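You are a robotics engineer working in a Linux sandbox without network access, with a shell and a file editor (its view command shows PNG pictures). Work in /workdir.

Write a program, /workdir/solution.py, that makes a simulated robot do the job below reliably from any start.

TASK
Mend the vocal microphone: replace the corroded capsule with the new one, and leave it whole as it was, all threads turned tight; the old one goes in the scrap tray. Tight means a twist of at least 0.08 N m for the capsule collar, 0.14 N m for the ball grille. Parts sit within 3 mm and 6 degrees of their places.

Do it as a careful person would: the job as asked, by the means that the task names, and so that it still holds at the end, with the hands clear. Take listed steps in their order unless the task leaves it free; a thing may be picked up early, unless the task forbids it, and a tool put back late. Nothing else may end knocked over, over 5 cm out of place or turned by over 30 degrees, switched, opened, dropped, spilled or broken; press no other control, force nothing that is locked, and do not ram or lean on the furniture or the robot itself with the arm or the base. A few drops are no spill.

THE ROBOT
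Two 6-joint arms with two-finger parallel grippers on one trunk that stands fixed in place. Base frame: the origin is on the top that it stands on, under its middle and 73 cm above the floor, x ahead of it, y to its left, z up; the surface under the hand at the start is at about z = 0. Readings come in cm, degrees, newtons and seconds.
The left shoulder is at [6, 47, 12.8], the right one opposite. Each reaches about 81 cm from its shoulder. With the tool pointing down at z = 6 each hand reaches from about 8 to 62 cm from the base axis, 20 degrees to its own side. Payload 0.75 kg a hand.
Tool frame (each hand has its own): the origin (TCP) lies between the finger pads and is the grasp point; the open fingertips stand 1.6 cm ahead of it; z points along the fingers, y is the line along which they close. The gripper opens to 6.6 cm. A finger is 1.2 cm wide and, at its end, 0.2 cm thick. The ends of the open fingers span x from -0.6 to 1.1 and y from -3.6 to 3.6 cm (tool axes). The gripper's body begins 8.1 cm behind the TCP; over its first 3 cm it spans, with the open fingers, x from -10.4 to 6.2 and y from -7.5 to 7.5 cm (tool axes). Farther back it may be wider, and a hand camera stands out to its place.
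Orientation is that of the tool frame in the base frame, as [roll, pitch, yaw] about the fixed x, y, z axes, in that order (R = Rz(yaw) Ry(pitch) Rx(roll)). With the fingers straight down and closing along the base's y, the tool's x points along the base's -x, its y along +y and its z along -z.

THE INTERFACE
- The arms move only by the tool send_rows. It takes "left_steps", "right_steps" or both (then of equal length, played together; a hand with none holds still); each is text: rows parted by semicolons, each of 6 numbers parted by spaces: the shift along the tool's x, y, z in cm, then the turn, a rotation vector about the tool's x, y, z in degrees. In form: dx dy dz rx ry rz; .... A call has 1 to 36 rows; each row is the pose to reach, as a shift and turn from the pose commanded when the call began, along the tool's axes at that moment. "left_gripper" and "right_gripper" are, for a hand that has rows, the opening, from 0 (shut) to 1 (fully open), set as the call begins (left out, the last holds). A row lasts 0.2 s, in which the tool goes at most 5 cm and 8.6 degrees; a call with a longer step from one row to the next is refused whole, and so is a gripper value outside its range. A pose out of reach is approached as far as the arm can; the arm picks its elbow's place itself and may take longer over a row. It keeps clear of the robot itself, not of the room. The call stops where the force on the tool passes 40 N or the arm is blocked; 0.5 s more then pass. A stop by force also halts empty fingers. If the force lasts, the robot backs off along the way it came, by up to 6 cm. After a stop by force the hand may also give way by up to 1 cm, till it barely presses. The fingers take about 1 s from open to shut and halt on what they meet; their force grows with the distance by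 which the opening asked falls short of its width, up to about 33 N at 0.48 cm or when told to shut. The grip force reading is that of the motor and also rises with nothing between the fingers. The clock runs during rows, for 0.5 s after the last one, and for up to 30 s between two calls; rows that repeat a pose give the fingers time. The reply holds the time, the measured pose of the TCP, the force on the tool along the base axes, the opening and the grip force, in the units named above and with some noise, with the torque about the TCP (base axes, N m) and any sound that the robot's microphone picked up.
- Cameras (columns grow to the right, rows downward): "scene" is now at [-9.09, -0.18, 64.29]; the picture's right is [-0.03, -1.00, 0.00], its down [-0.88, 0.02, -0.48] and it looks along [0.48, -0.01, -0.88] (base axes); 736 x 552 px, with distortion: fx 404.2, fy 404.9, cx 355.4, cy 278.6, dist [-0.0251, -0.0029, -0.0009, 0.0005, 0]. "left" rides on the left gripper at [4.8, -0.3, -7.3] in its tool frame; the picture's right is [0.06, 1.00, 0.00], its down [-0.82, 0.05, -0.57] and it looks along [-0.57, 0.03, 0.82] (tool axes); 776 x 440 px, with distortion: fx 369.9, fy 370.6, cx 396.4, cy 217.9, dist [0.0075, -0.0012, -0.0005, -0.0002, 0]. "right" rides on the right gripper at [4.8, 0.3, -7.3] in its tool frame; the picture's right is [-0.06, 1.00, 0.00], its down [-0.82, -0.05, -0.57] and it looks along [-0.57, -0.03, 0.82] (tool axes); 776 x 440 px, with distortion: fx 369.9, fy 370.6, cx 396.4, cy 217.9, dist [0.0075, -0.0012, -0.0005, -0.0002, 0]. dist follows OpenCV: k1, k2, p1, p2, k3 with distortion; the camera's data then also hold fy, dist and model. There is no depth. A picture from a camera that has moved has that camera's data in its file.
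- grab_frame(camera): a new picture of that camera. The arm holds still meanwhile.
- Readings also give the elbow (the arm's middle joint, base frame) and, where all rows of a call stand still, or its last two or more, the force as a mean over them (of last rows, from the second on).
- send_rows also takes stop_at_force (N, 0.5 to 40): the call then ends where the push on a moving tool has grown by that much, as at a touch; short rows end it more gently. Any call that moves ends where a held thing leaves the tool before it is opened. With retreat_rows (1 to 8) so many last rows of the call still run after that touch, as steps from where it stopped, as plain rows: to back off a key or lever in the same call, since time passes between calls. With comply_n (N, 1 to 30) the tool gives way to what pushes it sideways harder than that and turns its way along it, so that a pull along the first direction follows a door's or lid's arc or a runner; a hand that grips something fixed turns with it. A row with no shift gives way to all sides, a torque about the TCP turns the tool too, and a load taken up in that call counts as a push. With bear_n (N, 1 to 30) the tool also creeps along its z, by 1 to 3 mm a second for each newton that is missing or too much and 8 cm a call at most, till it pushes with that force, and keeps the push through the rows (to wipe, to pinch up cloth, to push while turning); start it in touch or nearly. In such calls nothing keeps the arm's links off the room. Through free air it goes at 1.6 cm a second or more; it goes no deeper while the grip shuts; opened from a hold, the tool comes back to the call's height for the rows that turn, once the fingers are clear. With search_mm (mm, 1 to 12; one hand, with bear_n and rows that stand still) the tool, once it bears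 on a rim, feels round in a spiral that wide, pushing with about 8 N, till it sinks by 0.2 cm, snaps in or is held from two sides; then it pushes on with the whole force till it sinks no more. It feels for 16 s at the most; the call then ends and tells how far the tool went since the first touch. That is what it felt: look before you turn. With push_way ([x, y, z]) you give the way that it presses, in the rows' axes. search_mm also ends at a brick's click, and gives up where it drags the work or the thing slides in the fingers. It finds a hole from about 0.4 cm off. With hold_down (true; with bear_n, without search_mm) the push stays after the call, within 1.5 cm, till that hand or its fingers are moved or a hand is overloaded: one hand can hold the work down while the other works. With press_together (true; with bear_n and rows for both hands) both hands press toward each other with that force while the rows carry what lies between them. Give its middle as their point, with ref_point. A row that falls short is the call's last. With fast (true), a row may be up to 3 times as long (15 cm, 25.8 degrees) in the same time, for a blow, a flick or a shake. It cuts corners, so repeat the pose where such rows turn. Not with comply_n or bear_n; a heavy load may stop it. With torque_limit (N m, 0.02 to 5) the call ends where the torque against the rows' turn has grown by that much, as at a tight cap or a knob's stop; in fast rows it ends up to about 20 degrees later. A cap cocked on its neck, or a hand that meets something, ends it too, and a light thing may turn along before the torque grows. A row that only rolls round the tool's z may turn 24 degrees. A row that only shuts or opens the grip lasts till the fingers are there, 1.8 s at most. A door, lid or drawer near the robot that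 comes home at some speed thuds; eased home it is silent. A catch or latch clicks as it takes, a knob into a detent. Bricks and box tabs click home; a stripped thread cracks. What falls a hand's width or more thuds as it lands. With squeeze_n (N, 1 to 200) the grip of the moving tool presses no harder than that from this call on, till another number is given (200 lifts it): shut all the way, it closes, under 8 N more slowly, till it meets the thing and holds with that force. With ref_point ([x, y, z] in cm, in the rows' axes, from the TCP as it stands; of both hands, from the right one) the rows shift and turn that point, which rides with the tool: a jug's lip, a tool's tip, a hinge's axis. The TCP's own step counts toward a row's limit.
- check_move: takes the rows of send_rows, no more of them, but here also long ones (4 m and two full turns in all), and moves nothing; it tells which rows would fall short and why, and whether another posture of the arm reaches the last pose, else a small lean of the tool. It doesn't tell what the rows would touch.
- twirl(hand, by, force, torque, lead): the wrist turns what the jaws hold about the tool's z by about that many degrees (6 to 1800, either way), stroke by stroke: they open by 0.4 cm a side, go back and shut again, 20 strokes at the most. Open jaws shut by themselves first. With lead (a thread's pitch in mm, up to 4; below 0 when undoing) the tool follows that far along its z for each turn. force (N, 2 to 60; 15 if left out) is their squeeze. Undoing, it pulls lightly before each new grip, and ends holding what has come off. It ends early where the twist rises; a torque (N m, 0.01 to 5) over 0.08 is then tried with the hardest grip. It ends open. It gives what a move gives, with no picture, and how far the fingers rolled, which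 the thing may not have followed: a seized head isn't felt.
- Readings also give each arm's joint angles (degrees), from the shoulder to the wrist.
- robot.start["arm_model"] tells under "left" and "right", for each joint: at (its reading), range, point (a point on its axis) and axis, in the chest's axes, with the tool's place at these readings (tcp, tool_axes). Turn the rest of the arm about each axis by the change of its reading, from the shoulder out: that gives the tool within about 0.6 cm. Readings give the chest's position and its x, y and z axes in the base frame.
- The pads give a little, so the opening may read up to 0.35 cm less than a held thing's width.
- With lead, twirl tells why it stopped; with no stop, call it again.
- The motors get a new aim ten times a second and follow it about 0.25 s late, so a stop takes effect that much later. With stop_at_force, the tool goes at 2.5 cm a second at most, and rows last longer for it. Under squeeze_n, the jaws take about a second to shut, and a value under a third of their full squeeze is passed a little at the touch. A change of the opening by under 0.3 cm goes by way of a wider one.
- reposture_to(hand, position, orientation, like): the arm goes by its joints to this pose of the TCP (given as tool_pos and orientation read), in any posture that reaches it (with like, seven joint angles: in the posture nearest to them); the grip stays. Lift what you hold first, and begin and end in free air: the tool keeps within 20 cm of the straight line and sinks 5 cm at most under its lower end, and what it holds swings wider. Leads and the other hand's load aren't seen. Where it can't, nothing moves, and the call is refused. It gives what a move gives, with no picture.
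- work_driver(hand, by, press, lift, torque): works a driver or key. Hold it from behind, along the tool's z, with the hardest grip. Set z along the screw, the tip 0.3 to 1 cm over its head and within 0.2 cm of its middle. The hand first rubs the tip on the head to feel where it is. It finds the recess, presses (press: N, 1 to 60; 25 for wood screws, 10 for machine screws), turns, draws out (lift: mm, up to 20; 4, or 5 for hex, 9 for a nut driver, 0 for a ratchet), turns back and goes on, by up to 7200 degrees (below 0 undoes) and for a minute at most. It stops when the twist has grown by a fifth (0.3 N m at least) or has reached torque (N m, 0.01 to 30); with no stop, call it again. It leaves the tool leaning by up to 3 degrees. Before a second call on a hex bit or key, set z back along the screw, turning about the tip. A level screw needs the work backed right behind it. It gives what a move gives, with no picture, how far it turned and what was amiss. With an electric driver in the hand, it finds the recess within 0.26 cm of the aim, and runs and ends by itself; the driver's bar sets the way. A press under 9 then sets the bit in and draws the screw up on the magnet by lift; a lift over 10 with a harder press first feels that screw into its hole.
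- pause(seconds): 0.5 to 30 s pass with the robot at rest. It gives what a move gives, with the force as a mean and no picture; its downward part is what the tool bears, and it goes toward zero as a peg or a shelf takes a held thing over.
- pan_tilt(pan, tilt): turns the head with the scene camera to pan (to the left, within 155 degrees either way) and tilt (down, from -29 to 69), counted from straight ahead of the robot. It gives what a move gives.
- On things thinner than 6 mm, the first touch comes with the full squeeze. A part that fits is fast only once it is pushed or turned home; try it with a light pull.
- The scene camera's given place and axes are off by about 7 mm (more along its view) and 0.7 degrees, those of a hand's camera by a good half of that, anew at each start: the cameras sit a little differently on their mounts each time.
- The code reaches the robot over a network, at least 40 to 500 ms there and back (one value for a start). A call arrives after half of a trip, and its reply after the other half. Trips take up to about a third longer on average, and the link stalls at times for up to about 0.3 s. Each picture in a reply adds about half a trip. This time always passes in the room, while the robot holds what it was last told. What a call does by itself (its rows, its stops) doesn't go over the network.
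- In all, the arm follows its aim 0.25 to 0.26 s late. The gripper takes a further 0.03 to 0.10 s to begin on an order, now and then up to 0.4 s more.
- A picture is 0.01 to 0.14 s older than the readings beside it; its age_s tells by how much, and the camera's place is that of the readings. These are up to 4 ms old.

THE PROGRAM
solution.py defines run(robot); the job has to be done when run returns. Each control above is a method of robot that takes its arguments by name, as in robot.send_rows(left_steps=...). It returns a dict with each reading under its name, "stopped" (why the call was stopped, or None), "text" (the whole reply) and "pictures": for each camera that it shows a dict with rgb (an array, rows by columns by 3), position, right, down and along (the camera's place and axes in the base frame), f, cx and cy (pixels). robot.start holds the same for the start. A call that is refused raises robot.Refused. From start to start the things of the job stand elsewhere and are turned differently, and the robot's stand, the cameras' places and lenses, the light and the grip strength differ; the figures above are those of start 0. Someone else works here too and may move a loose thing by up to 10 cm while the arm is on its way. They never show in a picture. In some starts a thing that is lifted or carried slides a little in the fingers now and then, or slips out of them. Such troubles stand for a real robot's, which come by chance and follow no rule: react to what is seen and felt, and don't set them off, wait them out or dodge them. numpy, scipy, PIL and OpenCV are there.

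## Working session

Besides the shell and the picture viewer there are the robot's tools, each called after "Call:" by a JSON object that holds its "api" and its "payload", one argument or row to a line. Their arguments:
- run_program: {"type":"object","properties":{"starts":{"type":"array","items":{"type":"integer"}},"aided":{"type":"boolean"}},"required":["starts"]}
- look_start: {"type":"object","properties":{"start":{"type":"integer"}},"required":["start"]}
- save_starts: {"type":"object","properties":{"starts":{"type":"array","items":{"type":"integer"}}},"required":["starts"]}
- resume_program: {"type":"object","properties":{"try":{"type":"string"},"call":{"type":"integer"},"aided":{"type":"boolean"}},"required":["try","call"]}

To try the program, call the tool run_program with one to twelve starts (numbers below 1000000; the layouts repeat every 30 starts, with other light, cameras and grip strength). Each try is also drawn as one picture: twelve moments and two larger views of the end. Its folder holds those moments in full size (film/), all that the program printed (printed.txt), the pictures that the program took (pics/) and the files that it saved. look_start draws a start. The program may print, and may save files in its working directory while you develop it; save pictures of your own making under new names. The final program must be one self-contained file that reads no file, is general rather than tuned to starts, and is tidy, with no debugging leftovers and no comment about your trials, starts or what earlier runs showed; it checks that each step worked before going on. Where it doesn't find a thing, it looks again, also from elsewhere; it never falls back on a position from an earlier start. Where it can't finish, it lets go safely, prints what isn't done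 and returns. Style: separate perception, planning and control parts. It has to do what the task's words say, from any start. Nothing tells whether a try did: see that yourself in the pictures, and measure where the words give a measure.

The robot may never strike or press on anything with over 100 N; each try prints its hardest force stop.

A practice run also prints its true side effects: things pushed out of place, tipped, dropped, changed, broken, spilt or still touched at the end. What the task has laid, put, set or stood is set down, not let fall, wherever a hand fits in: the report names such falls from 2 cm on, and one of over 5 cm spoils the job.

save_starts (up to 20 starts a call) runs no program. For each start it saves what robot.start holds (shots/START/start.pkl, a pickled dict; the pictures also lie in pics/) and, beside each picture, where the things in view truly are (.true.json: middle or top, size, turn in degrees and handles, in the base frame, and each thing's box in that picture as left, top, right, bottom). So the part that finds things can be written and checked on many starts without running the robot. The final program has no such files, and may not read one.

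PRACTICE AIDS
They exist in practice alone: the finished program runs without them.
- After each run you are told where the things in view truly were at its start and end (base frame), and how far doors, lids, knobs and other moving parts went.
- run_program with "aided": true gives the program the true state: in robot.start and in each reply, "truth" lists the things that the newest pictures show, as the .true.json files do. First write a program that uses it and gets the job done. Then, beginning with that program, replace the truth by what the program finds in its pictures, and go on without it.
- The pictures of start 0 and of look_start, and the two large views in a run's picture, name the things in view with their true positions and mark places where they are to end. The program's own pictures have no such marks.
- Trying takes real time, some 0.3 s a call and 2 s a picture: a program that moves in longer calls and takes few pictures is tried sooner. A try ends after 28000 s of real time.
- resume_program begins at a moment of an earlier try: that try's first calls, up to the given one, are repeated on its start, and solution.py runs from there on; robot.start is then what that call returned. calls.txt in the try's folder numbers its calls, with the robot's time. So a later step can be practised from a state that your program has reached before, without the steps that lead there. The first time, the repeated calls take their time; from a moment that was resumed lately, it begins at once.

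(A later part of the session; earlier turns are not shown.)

View /workdir/dev/v.png

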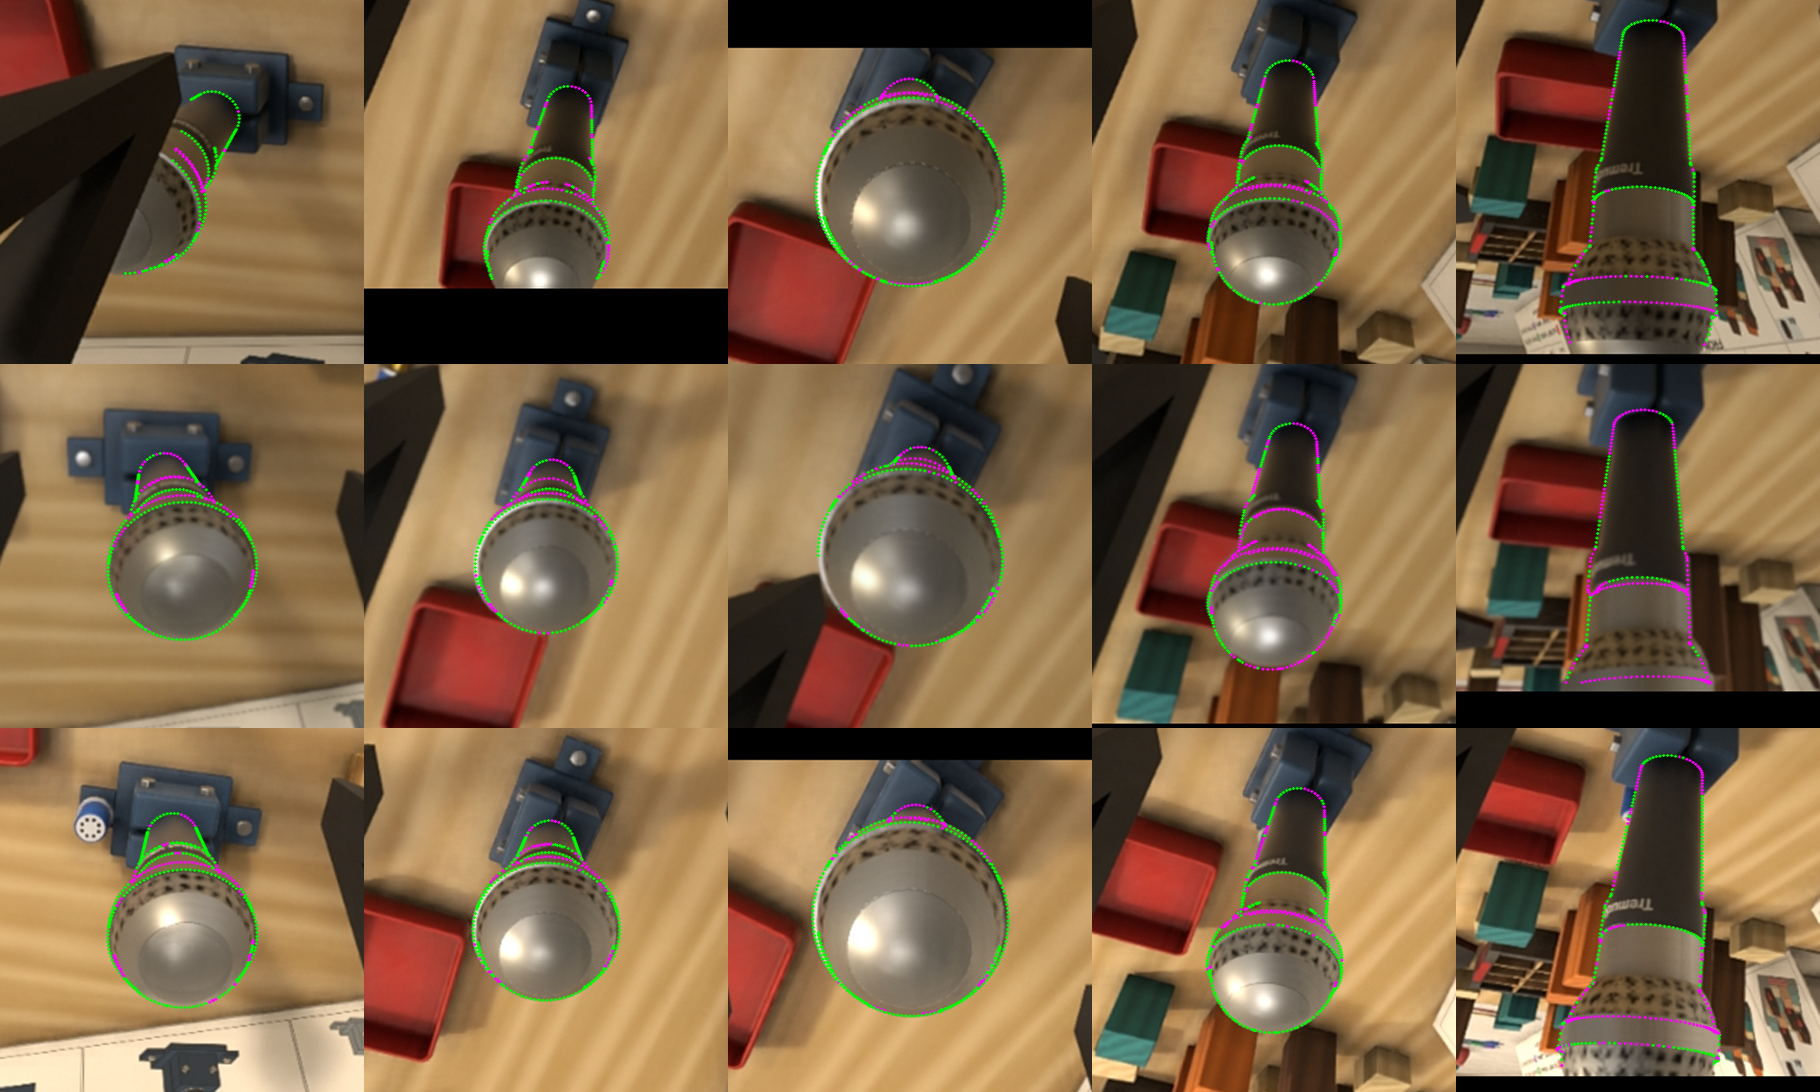

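```bash
cd /workdir && ls . src dev runs && cat dev/head.py src/a_geometry.py src/b_parts.py
```

```text
.:
dev
pics
runs
shots
solution.py
src
start0

dev:
an1.py
an2.py
ba.py
ba0.pkl
ba1.pkl
ba3.pkl
ba30.pkl
ba8.pkl
cal24.pkl
g1.py
geo.py
head.py
kin.py
lib0.py
lib1.py
load.py
m0.png
m1.png
m2.png
m3.png
m4.png
mont.py
rec.py
t_cal.py
t_fing.py
t_mic.py
tab.py
v.png
v2.png
x1.py
x2.py

runs:
002_start1
004_start0
005_start0
005_start30
006_start1
006_start3
006_start8
007_start8
008_start8
009_start8
010_start8
011_start8
012_start8
013_start3
014_start3
015_start3
016_start8
017_start8
018_start8
019_start8
020_start8
021_start8
022_start8
023_start8
024_start0
024_start1
024_start17
024_start21
024_start22
024_start3
025_start8

src:
a_geometry.py
b_parts.py
c1_views.py
c2_fit.py
d_arm.py
import pickle
from functools import cached_property

import cv2
import numpy as np
from scipy.optimize import least_squares
from scipy.sparse import coo_matrix
from scipy.sparse.csgraph import connected_components
from scipy.spatial.transform import Rotation
FULL_OPENING=6.6
FINGER=[(1.6,-0.15,0.95,0.25),(-4.3,-1.2,2.7,2.2)]
# ======================================================================
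# Geometry
# ======================================================================

UP = np.array([0.0, 0.0, 1.0])
FINGERS_DOWN = np.diag([-1.0, 1.0, -1.0])


class Trouble(Exception):
    """A step didn't work and there is no way left to put it right."""


def unit(v):
    v = np.asarray(v, float)
    return v / np.maximum(np.linalg.norm(v, axis=-1, keepdims=True), 1e-12)


def rotation(vector):
    """Rotation matrix of a rotation vector in degrees."""
    return cv2.Rodrigues(np.radians(np.asarray(vector, float)))[0]


def rotation_vector(matrix):
    return np.degrees(Rotation.from_matrix(matrix).as_rotvec())


def angle_between(a, b):
    return float(np.degrees(np.arccos(np.clip(unit(a) @ unit(b), -1, 1))))


def turn_onto(a, b):
    """The smallest rotation that takes direction a to direction b."""
    axis = np.cross(a, b)
    if np.linalg.norm(axis) < 1e-9:
        axis = np.cross(a, [0.6, 0.8, 0.0] if abs(a[2]) > 0.5 else UP)
    return rotation(unit(axis) * angle_between(a, b))


def frame(position=(0, 0, 0), axes=None):
    T = np.eye(4)
    T[:3, 3] = position
    if axes is not None:
        T[:3, :3] = axes
    return T


def upright(x, y, z=0.0, yaw=0.0):
    return frame((x, y, z), rotation(UP * yaw))


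def inverse(T):
    return frame(-T[:3, :3].T @ T[:3, 3], T[:3, :3].T)


def apply(T, points):
    return np.asarray(points, float) @ T[:3, :3].T + T[:3, 3]


def shifted(T, shift):
    return frame(T[:3, 3] + shift, T[:3, :3])


def nudge(step):
    """Frame of a small step: three shifts and a rotation vector."""
    return frame(step[:3], rotation(step[3:6]))


def difference(a, b):
    """The shift and the rotation vector, along the base axes, that take frame a to frame b."""
    return np.r_[b[:3, 3] - a[:3, 3], rotation_vector(b[:3, :3] @ a[:3, :3].T)]


def tool_axes(yaw, lean=0.0):
    """Fingers down, turned by yaw, then leant about the line along which they close."""
    return rotation(UP * yaw) @ FINGERS_DOWN @ rotation((0, lean, 0))


class Chain:
    """Kinematics of one arm, from the model that the robot gives of itself."""

    JOINTS = [0, 1, 3, 4, 5, 6]

    def __init__(self, start, side):
        model = start["arm_model"][side]
        chest = frame(start["chest position"], np.array(start["chest axes"], float).T)
        self.home = np.array(model["at"], float)[self.JOINTS]
        self.limits = np.array(model["range"], float)[self.JOINTS]
        self.points = apply(chest, np.array(model["point"])[self.JOINTS])
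        self.axes = unit(np.array(model["axis"])[self.JOINTS] @ chest[:3, :3].T)
        axes = Rotation.from_matrix(np.array(model["tool_axes"]).T).as_matrix()
        self.tool = chest @ frame(model["tcp"], axes)

    def links(self, q):
        """The tool's frame, and a point on each joint's axis with its direction."""
        R, t = np.eye(3), np.zeros(3)
        points, axes = np.empty((6, 3)), np.empty((6, 3))
        for i in range(6):
            points[i], axes[i] = R @ self.points[i] + t, R @ self.axes[i]
            R = R @ rotation(self.axes[i] * (q[i] - self.home[i]))
            t = points[i] - R @ self.points[i]
        return frame(t, R) @ self.tool, points, axes

    def forward(self, q):
        return self.links(q)[0]

    def jacobian(self, q):
        tool, points, axes = self.links(q)
        return tool, np.vstack([np.radians(np.cross(axes, tool[:3, 3] - points)).T, axes.T])

    def solve(self, goal, seed):
        """The joint angles nearest to seed that reach goal, or None."""
        q = np.array(seed, float)
        for _ in range(30):
            tool, J = self.jacobian(q)
            error = difference(tool, goal)
            if np.abs(error).max() < 1e-4:
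                return q
            step = np.linalg.solve(J.T @ J + 1e-7 * np.eye(6), J.T @ error)
            q += step / max(1.0, np.abs(step).max() / 30)
        return None


def read_pose(reply):
    axes = Rotation.from_euler("xyz", reply["left_orientation"], degrees=True).as_matrix()
    return frame(reply["left_tool_pos"], axes)
# ======================================================================
# The shapes of the microphone and of the hand (cm)
# ======================================================================

class Lathe:
    """A solid of revolution about z. Its outline runs outward at the foot and inward at the top;
    each corner is (radius, height, whether it shows as a line)."""

    CELL = 0.02

    def __init__(self, *outline):
        self.corners = np.array(outline, float)[:, :2]
        self.lines = np.array(outline, float)[:, 2] > 0
        self.radius, self.height = self.corners.max(0)
        self.sides = np.roll(self.corners, -1, axis=0) - self.corners
        self.normals = unit(self.sides[:, ::-1] * [1, -1])
        raster = np.zeros((int(self.height / self.CELL) + 6, int(self.radius / self.CELL) + 6), np.uint8)
        cv2.fillPoly(raster, [np.round(self.corners / self.CELL + [0, 2]).astype(np.int32)], 1)
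        self.raster = cv2.erode(raster, np.ones((5, 5), np.uint8)) > 0

    def contains(self, points):
        rows = np.clip(points[..., 2] / self.CELL + 2.5, 0, len(self.raster) - 1).astype(int)
        columns = np.minimum(np.hypot(points[..., 0], points[..., 1]) / self.CELL + 0.5, self.raster.shape[1] - 1)
        return self.raster[rows, columns.astype(int)]

    def hides(self, points, eye):
        depths = np.arange(0.1, np.hypot(2 * self.radius, self.height) + 3, 0.1)
        return self.contains(points[:, None] + unit(eye - points)[:, None] * depths[:, None]).any(1)

    def edges(self, eye, spacing):
        """Points, and directions, of the lines and contours that an eye sees."""
        reach, bearing = np.hypot(*eye[:2]) + 1e-9, np.arctan2(eye[1], eye[0])
        points, ways = [], []
        for i, (r, z) in enumerate(self.corners):
            count = int(2 * np.pi * r / spacing)
            turn = np.linspace(0, 2 * np.pi, count, endpoint=False)
            facing = [nr * (reach * np.cos(turn - bearing) - r) + nz * (eye[2] - z) > 0
                      for nr, nz in self.normals[[i - 1, i]]]
            turn = turn[facing[0] | facing[1] if self.lines[i] else facing[0] ^ facing[1]]
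            points.append(np.c_[r * np.cos(turn), r * np.sin(turn), np.full(len(turn), z)])
            ways.append(np.c_[-np.sin(turn), np.cos(turn), 0 * turn])
            (nr, nz), (dr, dz) = self.normals[i], self.sides[i]
            if abs(nr * r + nz * (z - eye[2])) < nr * reach:
                count = int(round(np.hypot(dr, dz) / spacing))
                along = (np.arange(count)[:, None] + 0.5) / max(count, 1)
                for turn in bearing + np.array([-1, 1]) * np.arccos((nr * r + nz * (z - eye[2])) / (nr * reach)):
                    way = np.array([dr * np.cos(turn), dr * np.sin(turn), dz])
                    points.append([r * np.cos(turn), r * np.sin(turn), z] + along * way)
                    ways.append(np.tile(unit(way), (count, 1)))
        points, ways = np.concatenate(points), np.concatenate(ways)
        seen = ~self.hides(points, eye)
        return points[seen], ways[seen]


def arc(radius, height, first, last):
    """Corners along a sphere, between two latitudes."""
    angles = np.radians(np.linspace(first, last, int(abs(last - first) / 8) + 2))
    return [(radius * np.cos(a), height + radius * np.sin(a), 0) for a in angles]


def handle_shape(r1=1.4, r2=1.75, r3=1.9, r4=1.55, r5=1.1, z1=10.6, z2=11.0, z4=13.0, z5=13.8, r6=0.7):
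    return Lathe((0, 4.6, 0), (r1, 4.6, 0), (r2, z1, 0), (r3, z2, 0), (r3, 12.12, 0), (r3 - .08, 12.2, 0), (r4, 12.2, 1), (r4, z4, 1),
               (r5, z4, 0), (r5, z5, 1), (r6, z5, 1), (0.5, 13.5, 0), (0.5, 12.4, 0), (0, 12.4, 0))


def capsule_shape(r1=0.45, r2=1.08, z2=1.5, r3=0.9, z3=3.85, r4=0.8, z4=3.95):
    return Lathe((0, 0, 0), (r1, 0, 1), (r1, 1.3, 0), (r2, 1.3, 1), (r2, z2, 0), (r3, z2, 1), (r3, z3, 0),
                (r4, z4, 1), (0, z4, 0))


def collar_shape(r1=1.15, r2=1.4, z2=1.3, r3=1.0, z3=0.85):
    return Lathe((r1, 0, 1), (r2, 0, 1), (r2, z2, 1), (r3, z2, 1), (r3, z3, 1), (r1, z3, 0))


def filter_shape(r1=1.05, r2=1.4, z2=2.3, r3=1.25, z3=2.7, r4=0.95, z4=2.9):
    return Lathe((r1, 0, 1), (r2, 0, 1), (r2, z2, 1), (r3, z3, 0), (r4, z4, 0), (0, z4, 0), (0, 2.2, 0), (r1, 2.2, 0))


def grille_shape(r1=1.85, R=2.5, zc=3.35, r2=2.6, z1=3.0, z2=3.7):
    return Lathe((1.6, 0, 1), (r1, 0, 1), *arc(R, zc, -np.degrees(np.arccos(r1 / R)), -9), (r2, z1, 1), (r2, z2, 1), *arc(R, zc, 9, 90),
               (0, 5.4, 0), (1.6, 4.8, 0))


HANDLE, CAPSULE, COLLAR, FILTER, GRILLE = handle_shape(), capsule_shape(), collar_shape(), filter_shape(), grille_shape()
```

```bash
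cd /workdir && cat src/c1_views.py src/c2_fit.py src/d_arm.py
```

```text
# ======================================================================
# Perception: pictures and self-calibration
# ======================================================================

class Rig:
    """Where the hand and its camera truly are for given joint readings."""

    def __init__(self, start):
        self.chain = Chain(start, "left")
        self.given_mount = inverse(read_pose(start)) @ self.camera_frame(start["pictures"]["left"])
        self.set_errors(np.zeros(11))

    @staticmethod
    def camera_frame(picture):
        axes = np.array([picture["right"], picture["down"], picture["along"]], float).T
        return frame(picture["position"], Rotation.from_matrix(axes).as_matrix())

    def set_errors(self, errors):
        """The offsets of all joints but the first, then the camera's shift and turn on its mount."""
        self.errors = errors
        self.offsets = np.r_[0.0, errors[:5]]
        self.mount = self.given_mount @ nudge(errors[5:])

    def tool(self, joints):
        return self.chain.forward(joints + self.offsets)

    def joints_for(self, pose, seed):
        q = self.chain.solve(pose, seed + self.offsets)
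        return None if q is None else q - self.offsets


def sample(image, pixels):
    """Values of an image at pixels; 0 outside it."""
    if not pixels.size:
        return np.zeros(pixels.shape[:-1] + image.shape[2:])
    grid = np.clip(pixels, -9, 9999).astype(np.float32).reshape(len(pixels), -1, 2)
    return cv2.remap(image, grid, None, cv2.INTER_LINEAR).reshape(pixels.shape[:-1] + image.shape[2:])


class View:
    """A picture of the hand camera, freed of distortion, and the place from which it was taken."""

    def __init__(self, picture, rig, joints, width):
        self.rig, self.width = rig, width
        self.focal = np.array([picture["f"], picture.get("fy", picture["f"])], float)
        self.centre = np.array([picture["cx"], picture["cy"]], float)
        K = np.array([[self.focal[0], 0, self.centre[0]], [0, self.focal[1], self.centre[1]], [0, 0, 1]])
        self.size = picture["rgb"].shape[1::-1]
        maps = cv2.initUndistortRectifyMap(K, np.array(picture.get("dist", [0.0] * 5), float), None, K,
                                           self.size, cv2.CV_32FC1)
        self.rgb = cv2.remap(picture["rgb"], *maps, cv2.INTER_CUBIC, borderMode=cv2.BORDER_REPLICATE)
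        exact = rig.chain.solve(rig.camera_frame(picture) @ inverse(rig.given_mount), joints)
        self.joints = joints if exact is None else exact

    @property
    def tool(self):
        return self.rig.tool(self.joints)

    @property
    def pose(self):
        return self.tool @ self.rig.mount

    def pixels(self, local):
        """Pixels of points given in the camera's frame."""
        return local[..., :2] / np.maximum(local[..., 2:], 0.1) * self.focal + self.centre

    def project(self, points):
        return self.pixels(apply(inverse(self.pose), points))

    def rays(self, pixels):
        """Directions in the camera's frame."""
        flat = (np.asarray(pixels, float) - self.centre) / self.focal
        return unit(np.concatenate([flat, np.ones_like(flat[..., :1])], axis=-1))

    def shows(self, pixels, margin=0):
        return ((pixels >= margin) & (pixels < np.array(self.size) - 1 - margin)).all(-1)

    @cached_property
    def clear(self):
        """1 where the fingers don't cover the picture."""
        mask = np.ones(self.size[::-1], np.uint8)
        for side in (-1, 1):
            corners = [(x, side * (self.width / 2 + y), z) for z, back, front, thick in FINGER[:2]
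                       for x in (back, front) for y in (0, thick)]
            pixels = self.pixels(apply(inverse(self.rig.mount), corners))
            pixels = np.r_[pixels, [(self.centre[0] + side * 3 * self.size[0], 2 * self.size[1])]]
            cv2.fillConvexPoly(mask, cv2.convexHull(pixels.astype(np.int32)), 0)
        mask[[0, -1]] = mask[:, [0, -1]] = 0
        return cv2.erode(mask, np.ones((11, 11), np.uint8)).astype(np.float32)

    @cached_property
    def slopes(self):
        """Products of the colour's slopes (xx, xy, yy), with 1 for the faintest edge that counts."""
        picture = cv2.GaussianBlur(self.rgb.astype(np.float32), (0, 0), 0.8)
        dx, dy = (cv2.Sobel(picture, cv2.CV_32F, i, 1 - i) / 8 for i in (1, 0))
        level = 0.025 * (cv2.GaussianBlur(picture.mean(2), (0, 0), 6) + 30)
        return np.dstack([(a * b).mean(2) / level ** 2 for a, b in ((dx, dx), (dx, dy), (dy, dy))])

    @cached_property
    def grain(self):
        """The edges' direction, as a doubled angle, smeared over a few pixels."""
        xx, xy, yy = np.moveaxis(self.slopes, -1, 0)
        return cv2.GaussianBlur(np.dstack([xx - yy, 2 * xy]) / (xx + yy + 2)[..., None], (0, 0), 1.3)

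    @cached_property
    def features(self):
        grey = cv2.cvtColor(self.rgb, cv2.COLOR_RGB2GRAY)
        mask = cv2.erode(self.clear.astype(np.uint8), np.ones((15, 15), np.uint8))
        sift = cv2.SIFT_create(1500, contrastThreshold=0.008, enable_precise_upscale=True)
        keys, marks = sift.detectAndCompute(grey, mask)
        small = [i for i, key in enumerate(keys) if key.size < 10]
        if not small:
            return np.zeros((0, 3)), np.zeros((0, 128))
        return self.rays([keys[i].pt for i in small]), np.sqrt(marks[small] / marks[small].sum(1, keepdims=True))


def match_features(a, b):
    """Index pairs of the features that two views share, judged by their looks alone."""
    if min(len(a.features[0]), len(b.features[0])) < 2:
        return np.zeros((0, 2), int)
    distance = np.sqrt(np.maximum(2 - 2 * a.features[1] @ b.features[1].T, 0))
    own, other = np.arange(len(distance)), distance.argmin(1)
    best, second = np.partition(distance, 1, axis=1)[:, :2].T
    return np.c_[own, other][(best < 0.8 * second) & (distance.argmin(0)[other] == own)]


class Calibration:
    """Finds the joints' offsets and the camera's place on the hand from features seen in many views."""

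    SPREAD = np.array([3.0] * 5 + [0.5] * 3 + [0.6] * 3)

    def __init__(self, rig, views):
        self.rig, self.views = rig, views
        self.first = np.cumsum([0] + [len(view.features[0]) for view in views])
        self.rays = np.concatenate([view.features[0] for view in views])
        self.owner = np.repeat(np.arange(len(views)), np.diff(self.first))
        self.pairs = np.concatenate([match_features(views[i], views[j]) + self.first[[i, j]]
                                     for i in range(len(views)) for j in range(i)])
        self.scale = views[0].focal[0]

    def _lines(self, features):
        poses = np.array([view.pose for view in self.views])[self.owner[features]]
        return poses[:, :3, 3], np.einsum("nij,nj->ni", poses[:, :3, :3], self.rays[features])

    def _gaps(self, pairs):
        """How many pixels the two lines of sight of each pair miss each other by."""
        (p, a), (q, b) = self._lines(pairs[:, 0]), self._lines(pairs[:, 1])
        na, nb = np.cross(q - p, a), np.cross(q - p, b)
        return self.scale * (na * b).sum(1) / np.sqrt((na * na).sum(1) + (nb * nb).sum(1) + 1e-9)

    def _intersect(self, features, track):
        """The point of each track, and each feature's miss of it in pixels."""
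        origins, ways = self._lines(features)
        across = np.eye(3) - ways[:, :, None] * ways[:, None, :]
        weights = np.ones(len(track))
        for _ in range(2):
            A, b = np.zeros((track.max() + 1, 3, 3)), np.zeros((track.max() + 1, 3, 1))
            np.add.at(A, track, across * weights[:, None, None])
            np.add.at(b, track, across @ origins[:, :, None] * weights[:, None, None])
            points = np.linalg.solve(A + 1e-12 * np.eye(3), b)[:, :, 0]
            weights = 1 / np.maximum(((points[track] - origins) ** 2).sum(1), 1.0)
        return points, self.scale * (unit(points[track] - origins) - ways)

    def _adjust(self, misses, tolerance):
        def residuals(errors):
            self.rig.set_errors(errors)
            miss = misses().ravel() / tolerance
            return np.r_[np.sign(miss) * np.sqrt(np.log1p(miss ** 2)), errors / self.SPREAD]

        found = least_squares(residuals, self.rig.errors.copy(), diff_step=None, x_scale=self.SPREAD, max_nfev=12)
        self.rig.set_errors(found.x)

    def _tracks(self, pairs):
        count = len(self.rays)
        graph = coo_matrix((np.ones(len(pairs)), pairs.T), shape=(count, count))
        label = connected_components(graph, directed=False)[1]
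        features = np.flatnonzero(np.bincount(label)[label] >= 3)
        return features, np.unique(label[features], return_inverse=True)[1]

    def run(self):
        """Sets the rig's errors, and returns the points that were seen."""
        for tolerance in (15, 5, 2, 0.7):
            pairs = self.pairs[np.abs(self._gaps(self.pairs)) < 5 * tolerance]
            self._adjust(lambda: self._gaps(pairs), tolerance)
        self.pair_errors = self.rig.errors.copy()
        features, track = self._tracks(self.pairs[np.abs(self._gaps(self.pairs)) < 1.2])
        for limit in (6, 2.5, 1.5):
            misses = np.linalg.norm(self._intersect(features, track)[1], axis=1)
            good = np.bincount(track, misses > limit)[track] == 0
            kept, numbers = features[good], np.unique(track[good], return_inverse=True)[1]
            self._adjust(lambda: self._intersect(kept, numbers)[1], 0.4)
        self.kept, self.numbers = kept, numbers
        return self._intersect(kept, numbers)[0]
# ======================================================================
# Perception: fitting shapes to edges
# ======================================================================

class Outline:
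    """The edges that a shape at a pose would show in a view, as points in the shape's frame."""

    def __init__(self, view, shape, pose, others=(), step=3.0):
        self.view = view
        eye = view.pose[:3, 3]
        local_eye = apply(inverse(pose), eye)
        distance = np.linalg.norm(local_eye - UP * shape.height * 0.7)
        points, ways = shape.edges(local_eye, step * distance / view.focal[0])
        world = apply(pose, points)
        pixels = view.project(world)
        between_fingers = np.abs(apply(inverse(view.tool), world)[:, 1]) < view.width / 2 + 0.1
        seen = (sample(view.clear, pixels) > 0.5) | (between_fingers & view.shows(pixels, 6))
        seen &= apply(inverse(view.pose), world)[:, 2] > 1
        for other, place in others:
            seen &= ~other.hides(apply(inverse(place), world), apply(inverse(place), eye))
        self.points, self.ways, self.pixels = points[seen], ways[seen], pixels[seen]
        along = unit(view.project(apply(pose, self.points + 0.01 * self.ways)) - self.pixels)
        self.normals = along[:, ::-1] * [1, -1]

    def scores(self, poses):
        """For many poses at once: how well the picture's edges run along the outline."""
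        local = inverse(self.view.pose) @ poses
        pixels, ahead = (self.view.pixels(points @ local[:, :3, :3].transpose(0, 2, 1) + local[:, None, :3, 3])
                         for points in (self.points, self.points + 0.01 * self.ways))
        along = unit(ahead - pixels)
        grain = sample(self.view.grain, pixels)
        return (grain[..., 0] * (along[..., 1] ** 2 - along[..., 0] ** 2)
                - grain[..., 1] * 2 * along[..., 0] * along[..., 1]).sum(1)

    def snap(self, window):
        """Moves each point's pixel to the best edge across it; tells the share that lay on an edge."""
        offsets = np.arange(-window - 0.5, window + 0.6, 0.5)
        normals = self.normals[:, None]
        xx, xy, yy = np.moveaxis(sample(self.view.slopes, self.pixels[:, None] + normals * offsets[:, None]), -1, 0)
        across = (xx - yy) * (normals[..., 0] ** 2 - normals[..., 1] ** 2) + 4 * xy * normals[..., 0] * normals[..., 1]
        strength = np.sqrt(np.maximum(across, 0))
        left, middle, right = strength[:, :-2], strength[:, 1:-1], strength[:, 2:]
        peaks = (middle > left) & (middle >= right) & (across[:, 1:-1] > 0.6 * (xx + yy)[:, 1:-1])
        merit = peaks * middle / (middle + 2) * np.exp(-(offsets[1:-1] / window) ** 2)
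        at = np.arange(len(merit)), merit.argmax(1)
        shift = offsets[1:-1][at[1]] + 0.25 * (right - left)[at] / np.maximum((2 * middle - left - right)[at], 1e-6)
        self.weights = peaks[at] * middle[at] ** 2 / (middle[at] ** 2 + 1)
        shift = np.where(self.weights > 0, shift, 0)
        self.targets = self.pixels + self.normals * shift[:, None]
        return self.weights * np.exp(-(shift / 1.3) ** 2)

    def misses(self, pose):
        return self.weights * ((self.view.project(apply(pose, self.points)) - self.targets) * self.normals).sum(1)


def robust(misses):
    return np.sign(misses) * np.sqrt(np.log1p(misses ** 2))


def search_pose(shape, pose, views, spread, others=(), count=3):
    """The few best poses within spread (shifts and turns in the shape's frame, about its middle)."""
    outlines = [Outline(view, shape, pose, others, step=6.0) for view in views]
    total = max(sum(len(outline.points) for outline in outlines), 1)
    chance = np.random.default_rng(0)
    steps, scale = chance.uniform(-1, 1, (2500, 6)), 0.15
    for _ in range(4):
        poses = stepped(shape, pose, steps * spread)
        scores = sum(outline.scores(poses) for outline in outlines if len(outline.points)) / total
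        order = np.argsort(0.05 * (steps ** 2).mean(1) - scores)
        best = steps[order[:40]]
        steps = np.r_[best, np.repeat(best, 25, axis=0) + chance.normal(0, scale, (1000, 6))]
        scale *= 0.55
    found = []
    for i in order[:40]:
        if all(np.abs(poses[i] - other).max() > 0.12 for other in found):
            found.append(poses[i])
    return found[:count]


def stepped(shape, pose, steps):
    """Poses that follow from steps of a shape about its middle."""
    steps = np.atleast_2d(steps)
    moves = np.tile(np.eye(4), (len(steps), 1, 1))
    moves[:, :3, :3] = Rotation.from_rotvec(steps[:, 3:], degrees=True).as_matrix()
    middle = UP * shape.height / 2
    moves[:, :3, 3] = steps[:, :3] + middle - moves[:, :3, :3] @ middle
    return pose @ moves


def refine_pose(shape, pose, views, spread, others=(), windows=(4, 3, 2, 1.5)):
    """The pose that fits the edges best, and the share of its outline that the pictures bear out."""
    free, steps = np.flatnonzero(spread), np.zeros(6)
    spread = np.array(spread, float)

    def placed(values):
        steps[free] = values * spread[free]
        return stepped(shape, pose, steps)[0]

    def residuals(values):
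        here = placed(values)
        return np.r_[robust(np.concatenate([outline.misses(here) for outline in outlines]) / 0.7), 4 * values]

    values = np.zeros(len(free))
    for window in (*windows, None):
        outlines = [Outline(view, shape, placed(values), others) for view in views]
        outlines = [outline for outline in outlines if len(outline.points) > 5]
        if not outlines:
            return pose, 0.0
        support = np.concatenate([outline.snap(window or 2) for outline in outlines])
        if window:
            values = least_squares(residuals, values, max_nfev=8).x
    return placed(values), float(support.sum() / max(len(support), 40))


def fit_pose(shape, pose, views, spread, others=()):
    """Searches widely, then refines; returns the best pose and its support."""
    seeds = search_pose(shape, pose, views, np.array(spread, float), others)
    return max((refine_pose(shape, seed, views, spread, others) for seed in seeds), key=lambda fit: fit[1])
# ======================================================================
# Control: the arm
# ======================================================================

class Arm:
    """Moves the left arm to true poses, in spite of its joints' offsets, softness and friction."""

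    def __init__(self, robot):
        self.robot = robot
        self.chain = Chain(robot.start, "left")
        self.offsets = np.zeros(6)
        self._take(robot.start)
        self.aim = self.joints.copy()

    def _take(self, reply):
        self.reply = reply
        axes = Rotation.from_euler("xyz", self._read("orientation"), degrees=True).as_matrix()
        rough = self._read("joint angles")[Chain.JOINTS]
        fine = self.chain.solve(frame(self._read("tool_pos"), axes), rough)
        self.joints = rough if fine is None else fine

    def _read(self, name):
        return np.array(self.reply["left_" + name], float)

    @property
    def width(self):
        return float(self._read("gripper_width"))

    @property
    def push(self):
        """The upward force on the tool."""
        return float(self._read("ft_force")[2])

    @property
    def twist(self):
        """The torque against a roll of the tool in the way that tightens."""
        return float(-self._read("ft_torque") @ self.pose[:3, 2])

    @property
    def pose(self):
        return self.pose_at(self.joints)

    def pose_at(self, q):
        return self.chain.forward(q + self.offsets)

    def joints_for(self, goal, seed=None):
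        seed = self.joints if seed is None else seed
        q = self.chain.solve(goal, seed + self.offsets)
        return None if q is None else q - self.offsets

    def play(self, aims, **options):
        """Sends joint aims as rows, 36 to a call. Tells why the arm stopped, if it did."""
        for first in range(0, len(aims), 36):
            part = aims[first:first + 36]
            origin = inverse(self.chain.forward(self.aim))
            steps = [origin @ self.chain.forward(q) for q in part]
            rows = [np.r_[T[:3, 3], rotation_vector(T[:3, :3])] for T in steps]
            text = "; ".join(" ".join(f"{v:.4f}" for v in row) for row in rows)
            self._take(self.robot.send_rows(left_steps=text, **options))
            stopped = self.reply["stopped"]
            if stopped:
                self.aim = self._aim_after(stopped, [self.aim, *part])
                return stopped
            self.aim = np.array(part[-1])
        return None

    def _aim_after(self, stop, aims):
        """A stop leaves the command either on the rows' line or at the measured pose."""
        if "line" not in stop:
            return self.joints.copy()
        line = np.concatenate([np.linspace(a, b, 12) for a, b in zip(aims, aims[1:])])
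        here = self.chain.forward(self.joints)
        return min(line, key=lambda q: np.linalg.norm(difference(self.chain.forward(q), here) * [5, 5, 5, 1, 1, 1]))

    def glide(self, aim, step=3.0, turn=7.0, rest=0, **options):
        """Takes the command to a joint aim in even rows."""
        rows = 1
        while True:
            aims = np.linspace(self.aim, aim, rows + 1)
            poses = [self.chain.forward(q) for q in aims]
            moves = np.array([difference(a, b) for a, b in zip(poses, poses[1:])])
            excess = max(np.linalg.norm(moves[:, :3], axis=1).max() / step,
                         np.linalg.norm(moves[:, 3:], axis=1).max() / turn,
                         np.abs(aims[1] - aims[0]).max() / turn)
            if excess <= 1:
                return self.play([*aims[1:]] + [aims[-1]] * rest, **options)
            rows = int(np.ceil(rows * excess))
```

```bash
cd /workdir; cat dev/load.py dev/rec.py dev/t_mic.py dev/t_cal.py
```

```text
import glob,os,time,sys
for _f in ['/workdir/dev/head.py']+sorted(glob.glob('/workdir/src/*.py')): exec(compile(open(_f).read(),_f,'exec'))
np.set_printoptions(precision=2,suppress=True,linewidth=200)
def load(path,rig=None):
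    d=pickle.load(open(path if path.endswith('pkl') else path+'/log.pkl','rb')); rig=rig or Rig(d['start']); views=[]; last=d['start']
    for i,(n,k,r,tag) in enumerate(d['log']):
        if n=='grab_frame':
            if 'left' not in r['pictures']: continue
            p=dict(r['pictures']['left']); p['rgb']=cv2.imdecode(p['rgb'],1)
            v=View(p,rig,np.array(last['left_joint angles'])[Chain.JOINTS],last['left_gripper_width']); v.tag=tag; v.call=i+1; v.truth={t['name']:t for t in r.get('truth',[])}; views.append(v)
        elif 'left_tool_pos' in r: last=r
    return d,rig,views
def show(ims,cols,name='v.png',sc=1):
    ims=[cv2.resize(a,None,fx=sc,fy=sc,interpolation=cv2.INTER_AREA) if sc!=1 else a for a in ims]
    while len(ims)%cols: ims.append(ims[0]*0)
    cv2.imwrite('/workdir/dev/'+name,np.vstack([np.hstack(ims[i:i+cols]) for i in range(0,len(ims),cols)])[:,:,::-1])
def overlay(v,items,size=200,zoom=2,text='',centre=None):
    "items: (shape,pose[,others])"
    O=[Outline(v,*it) for it in items]; allp=np.concatenate([o.pixels for o in O])
    c=centre if centre is not None else (np.array(v.size)/2 if not len(allp) else (allp.min(0)+allp.max(0))/2)
    M=np.array([[zoom,0,zoom*(size/2-c[0])],[0,zoom,zoom*(size/2-c[1])]]); a=cv2.warpAffine(v.rgb,M,(int(size*zoom),)*2,flags=cv2.INTER_CUBIC)
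    for o in O:
        if not len(o.points): continue
        s=o.snap(2)
        for p,w in zip(o.pixels@M[:,:2].T+M[:,2],s): cv2.circle(a,tuple(int(x*8) for x in p),7,(0,255,0) if w>.4 else (255,0,255),-1,cv2.LINE_AA,3)
    cv2.putText(a,text,(4,16),0,.5,(0,255,255),1); return a
import json
def load_pic(path,rig,width,q=None):
    j=json.load(open(path.replace('.png','.json'))); j['rgb']=cv2.imread(path)[:,:,::-1].copy()
    return View(j,rig,np.array([69,10,80,0,90,60.]) if q is None else q,width)
class Rec:
    """dev: records calls"""
    def __init__(s,robot): s._r=robot; s.start=robot.start; s.Refused=robot.Refused; s.log=[]; s.tag=''
    def __getattr__(s,n):
        def f(**k):
            r=getattr(s._r,n)(**k); e={a:b for a,b in r.items() if a!='pictures'}
            if r.get('pictures'): e['pictures']={c:{**p,'rgb':cv2.imencode('.png',p['rgb'])[1]} for c,p in r['pictures'].items()}
            s.log.append((n,k,e,s.tag)); return r
        return f
    def dump(s,**k): pickle.dump(dict(start=dict(s.start),log=s.log,**k),open('log.pkl','wb'))
from load import *
E=pickle.load(open('cal24.pkl','rb')); ims=[]
for s in [0,17,21]:
    d,rig,views=load(f'../runs/024_start{s}'); rig.set_errors(E[s]); T={k:t for v in views for k,t in v.truth.items()}
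    x,y,_=T['ball grille']['centre']; t=time.time()
    g,sg=fit_pose(GRILLE,upright(x,y,12.2),views,[1.5,1.5,.5,0,0,0]); t=time.time()-t
    h,sh=refine_pose(HANDLE,upright(*g[:2,3]),views,[1,1,.5,2,2,0],[(GRILLE,g)])
    print(s,(x,y),g[:3,3],sg,apply(h,[0,0,12.2]),np.degrees(h[:2,2]),sh,t)
    for i in (3,6,12,14,15): ims.append(overlay(views[i],[(GRILLE,g),(HANDLE,h,[(GRILLE,g)])],260,1.4))
show(ims,5)
from load import *
for s in sys.argv[1:]:
    d,rig,views=load(f'../runs/024_start{s}')
    for name,vs in [('all',views),('sweep',views[:11]),('odd',views[::2]),('even',views[1::2])]:
        t=time.time(); rig.set_errors(np.zeros(11)); c=Calibration(rig,vs); P=c.run()
        m=np.linalg.norm(c._intersect(c.kept,c.numbers)[1],axis=1); low=P[(abs(P[:,2])<0.35)&(P[:,0]<35)]
        print(s,name,len(c.pairs),len(P),'med %.2f'%np.median(m),rig.errors,'table',len(low),'%.2f'%np.median(low[:,2]),'%.1fs'%(time.time()-t))
        if name=='all': print('   pairs only',c.pair_errors,np.bincount(c.owner[c.kept]))
ims=[]
for v in views[:4]:
    a=v.rgb.copy(); a[~v.clear]=a[~v.clear]//2+[0,60,0]; ims.append(a)
show(ims,2)
```

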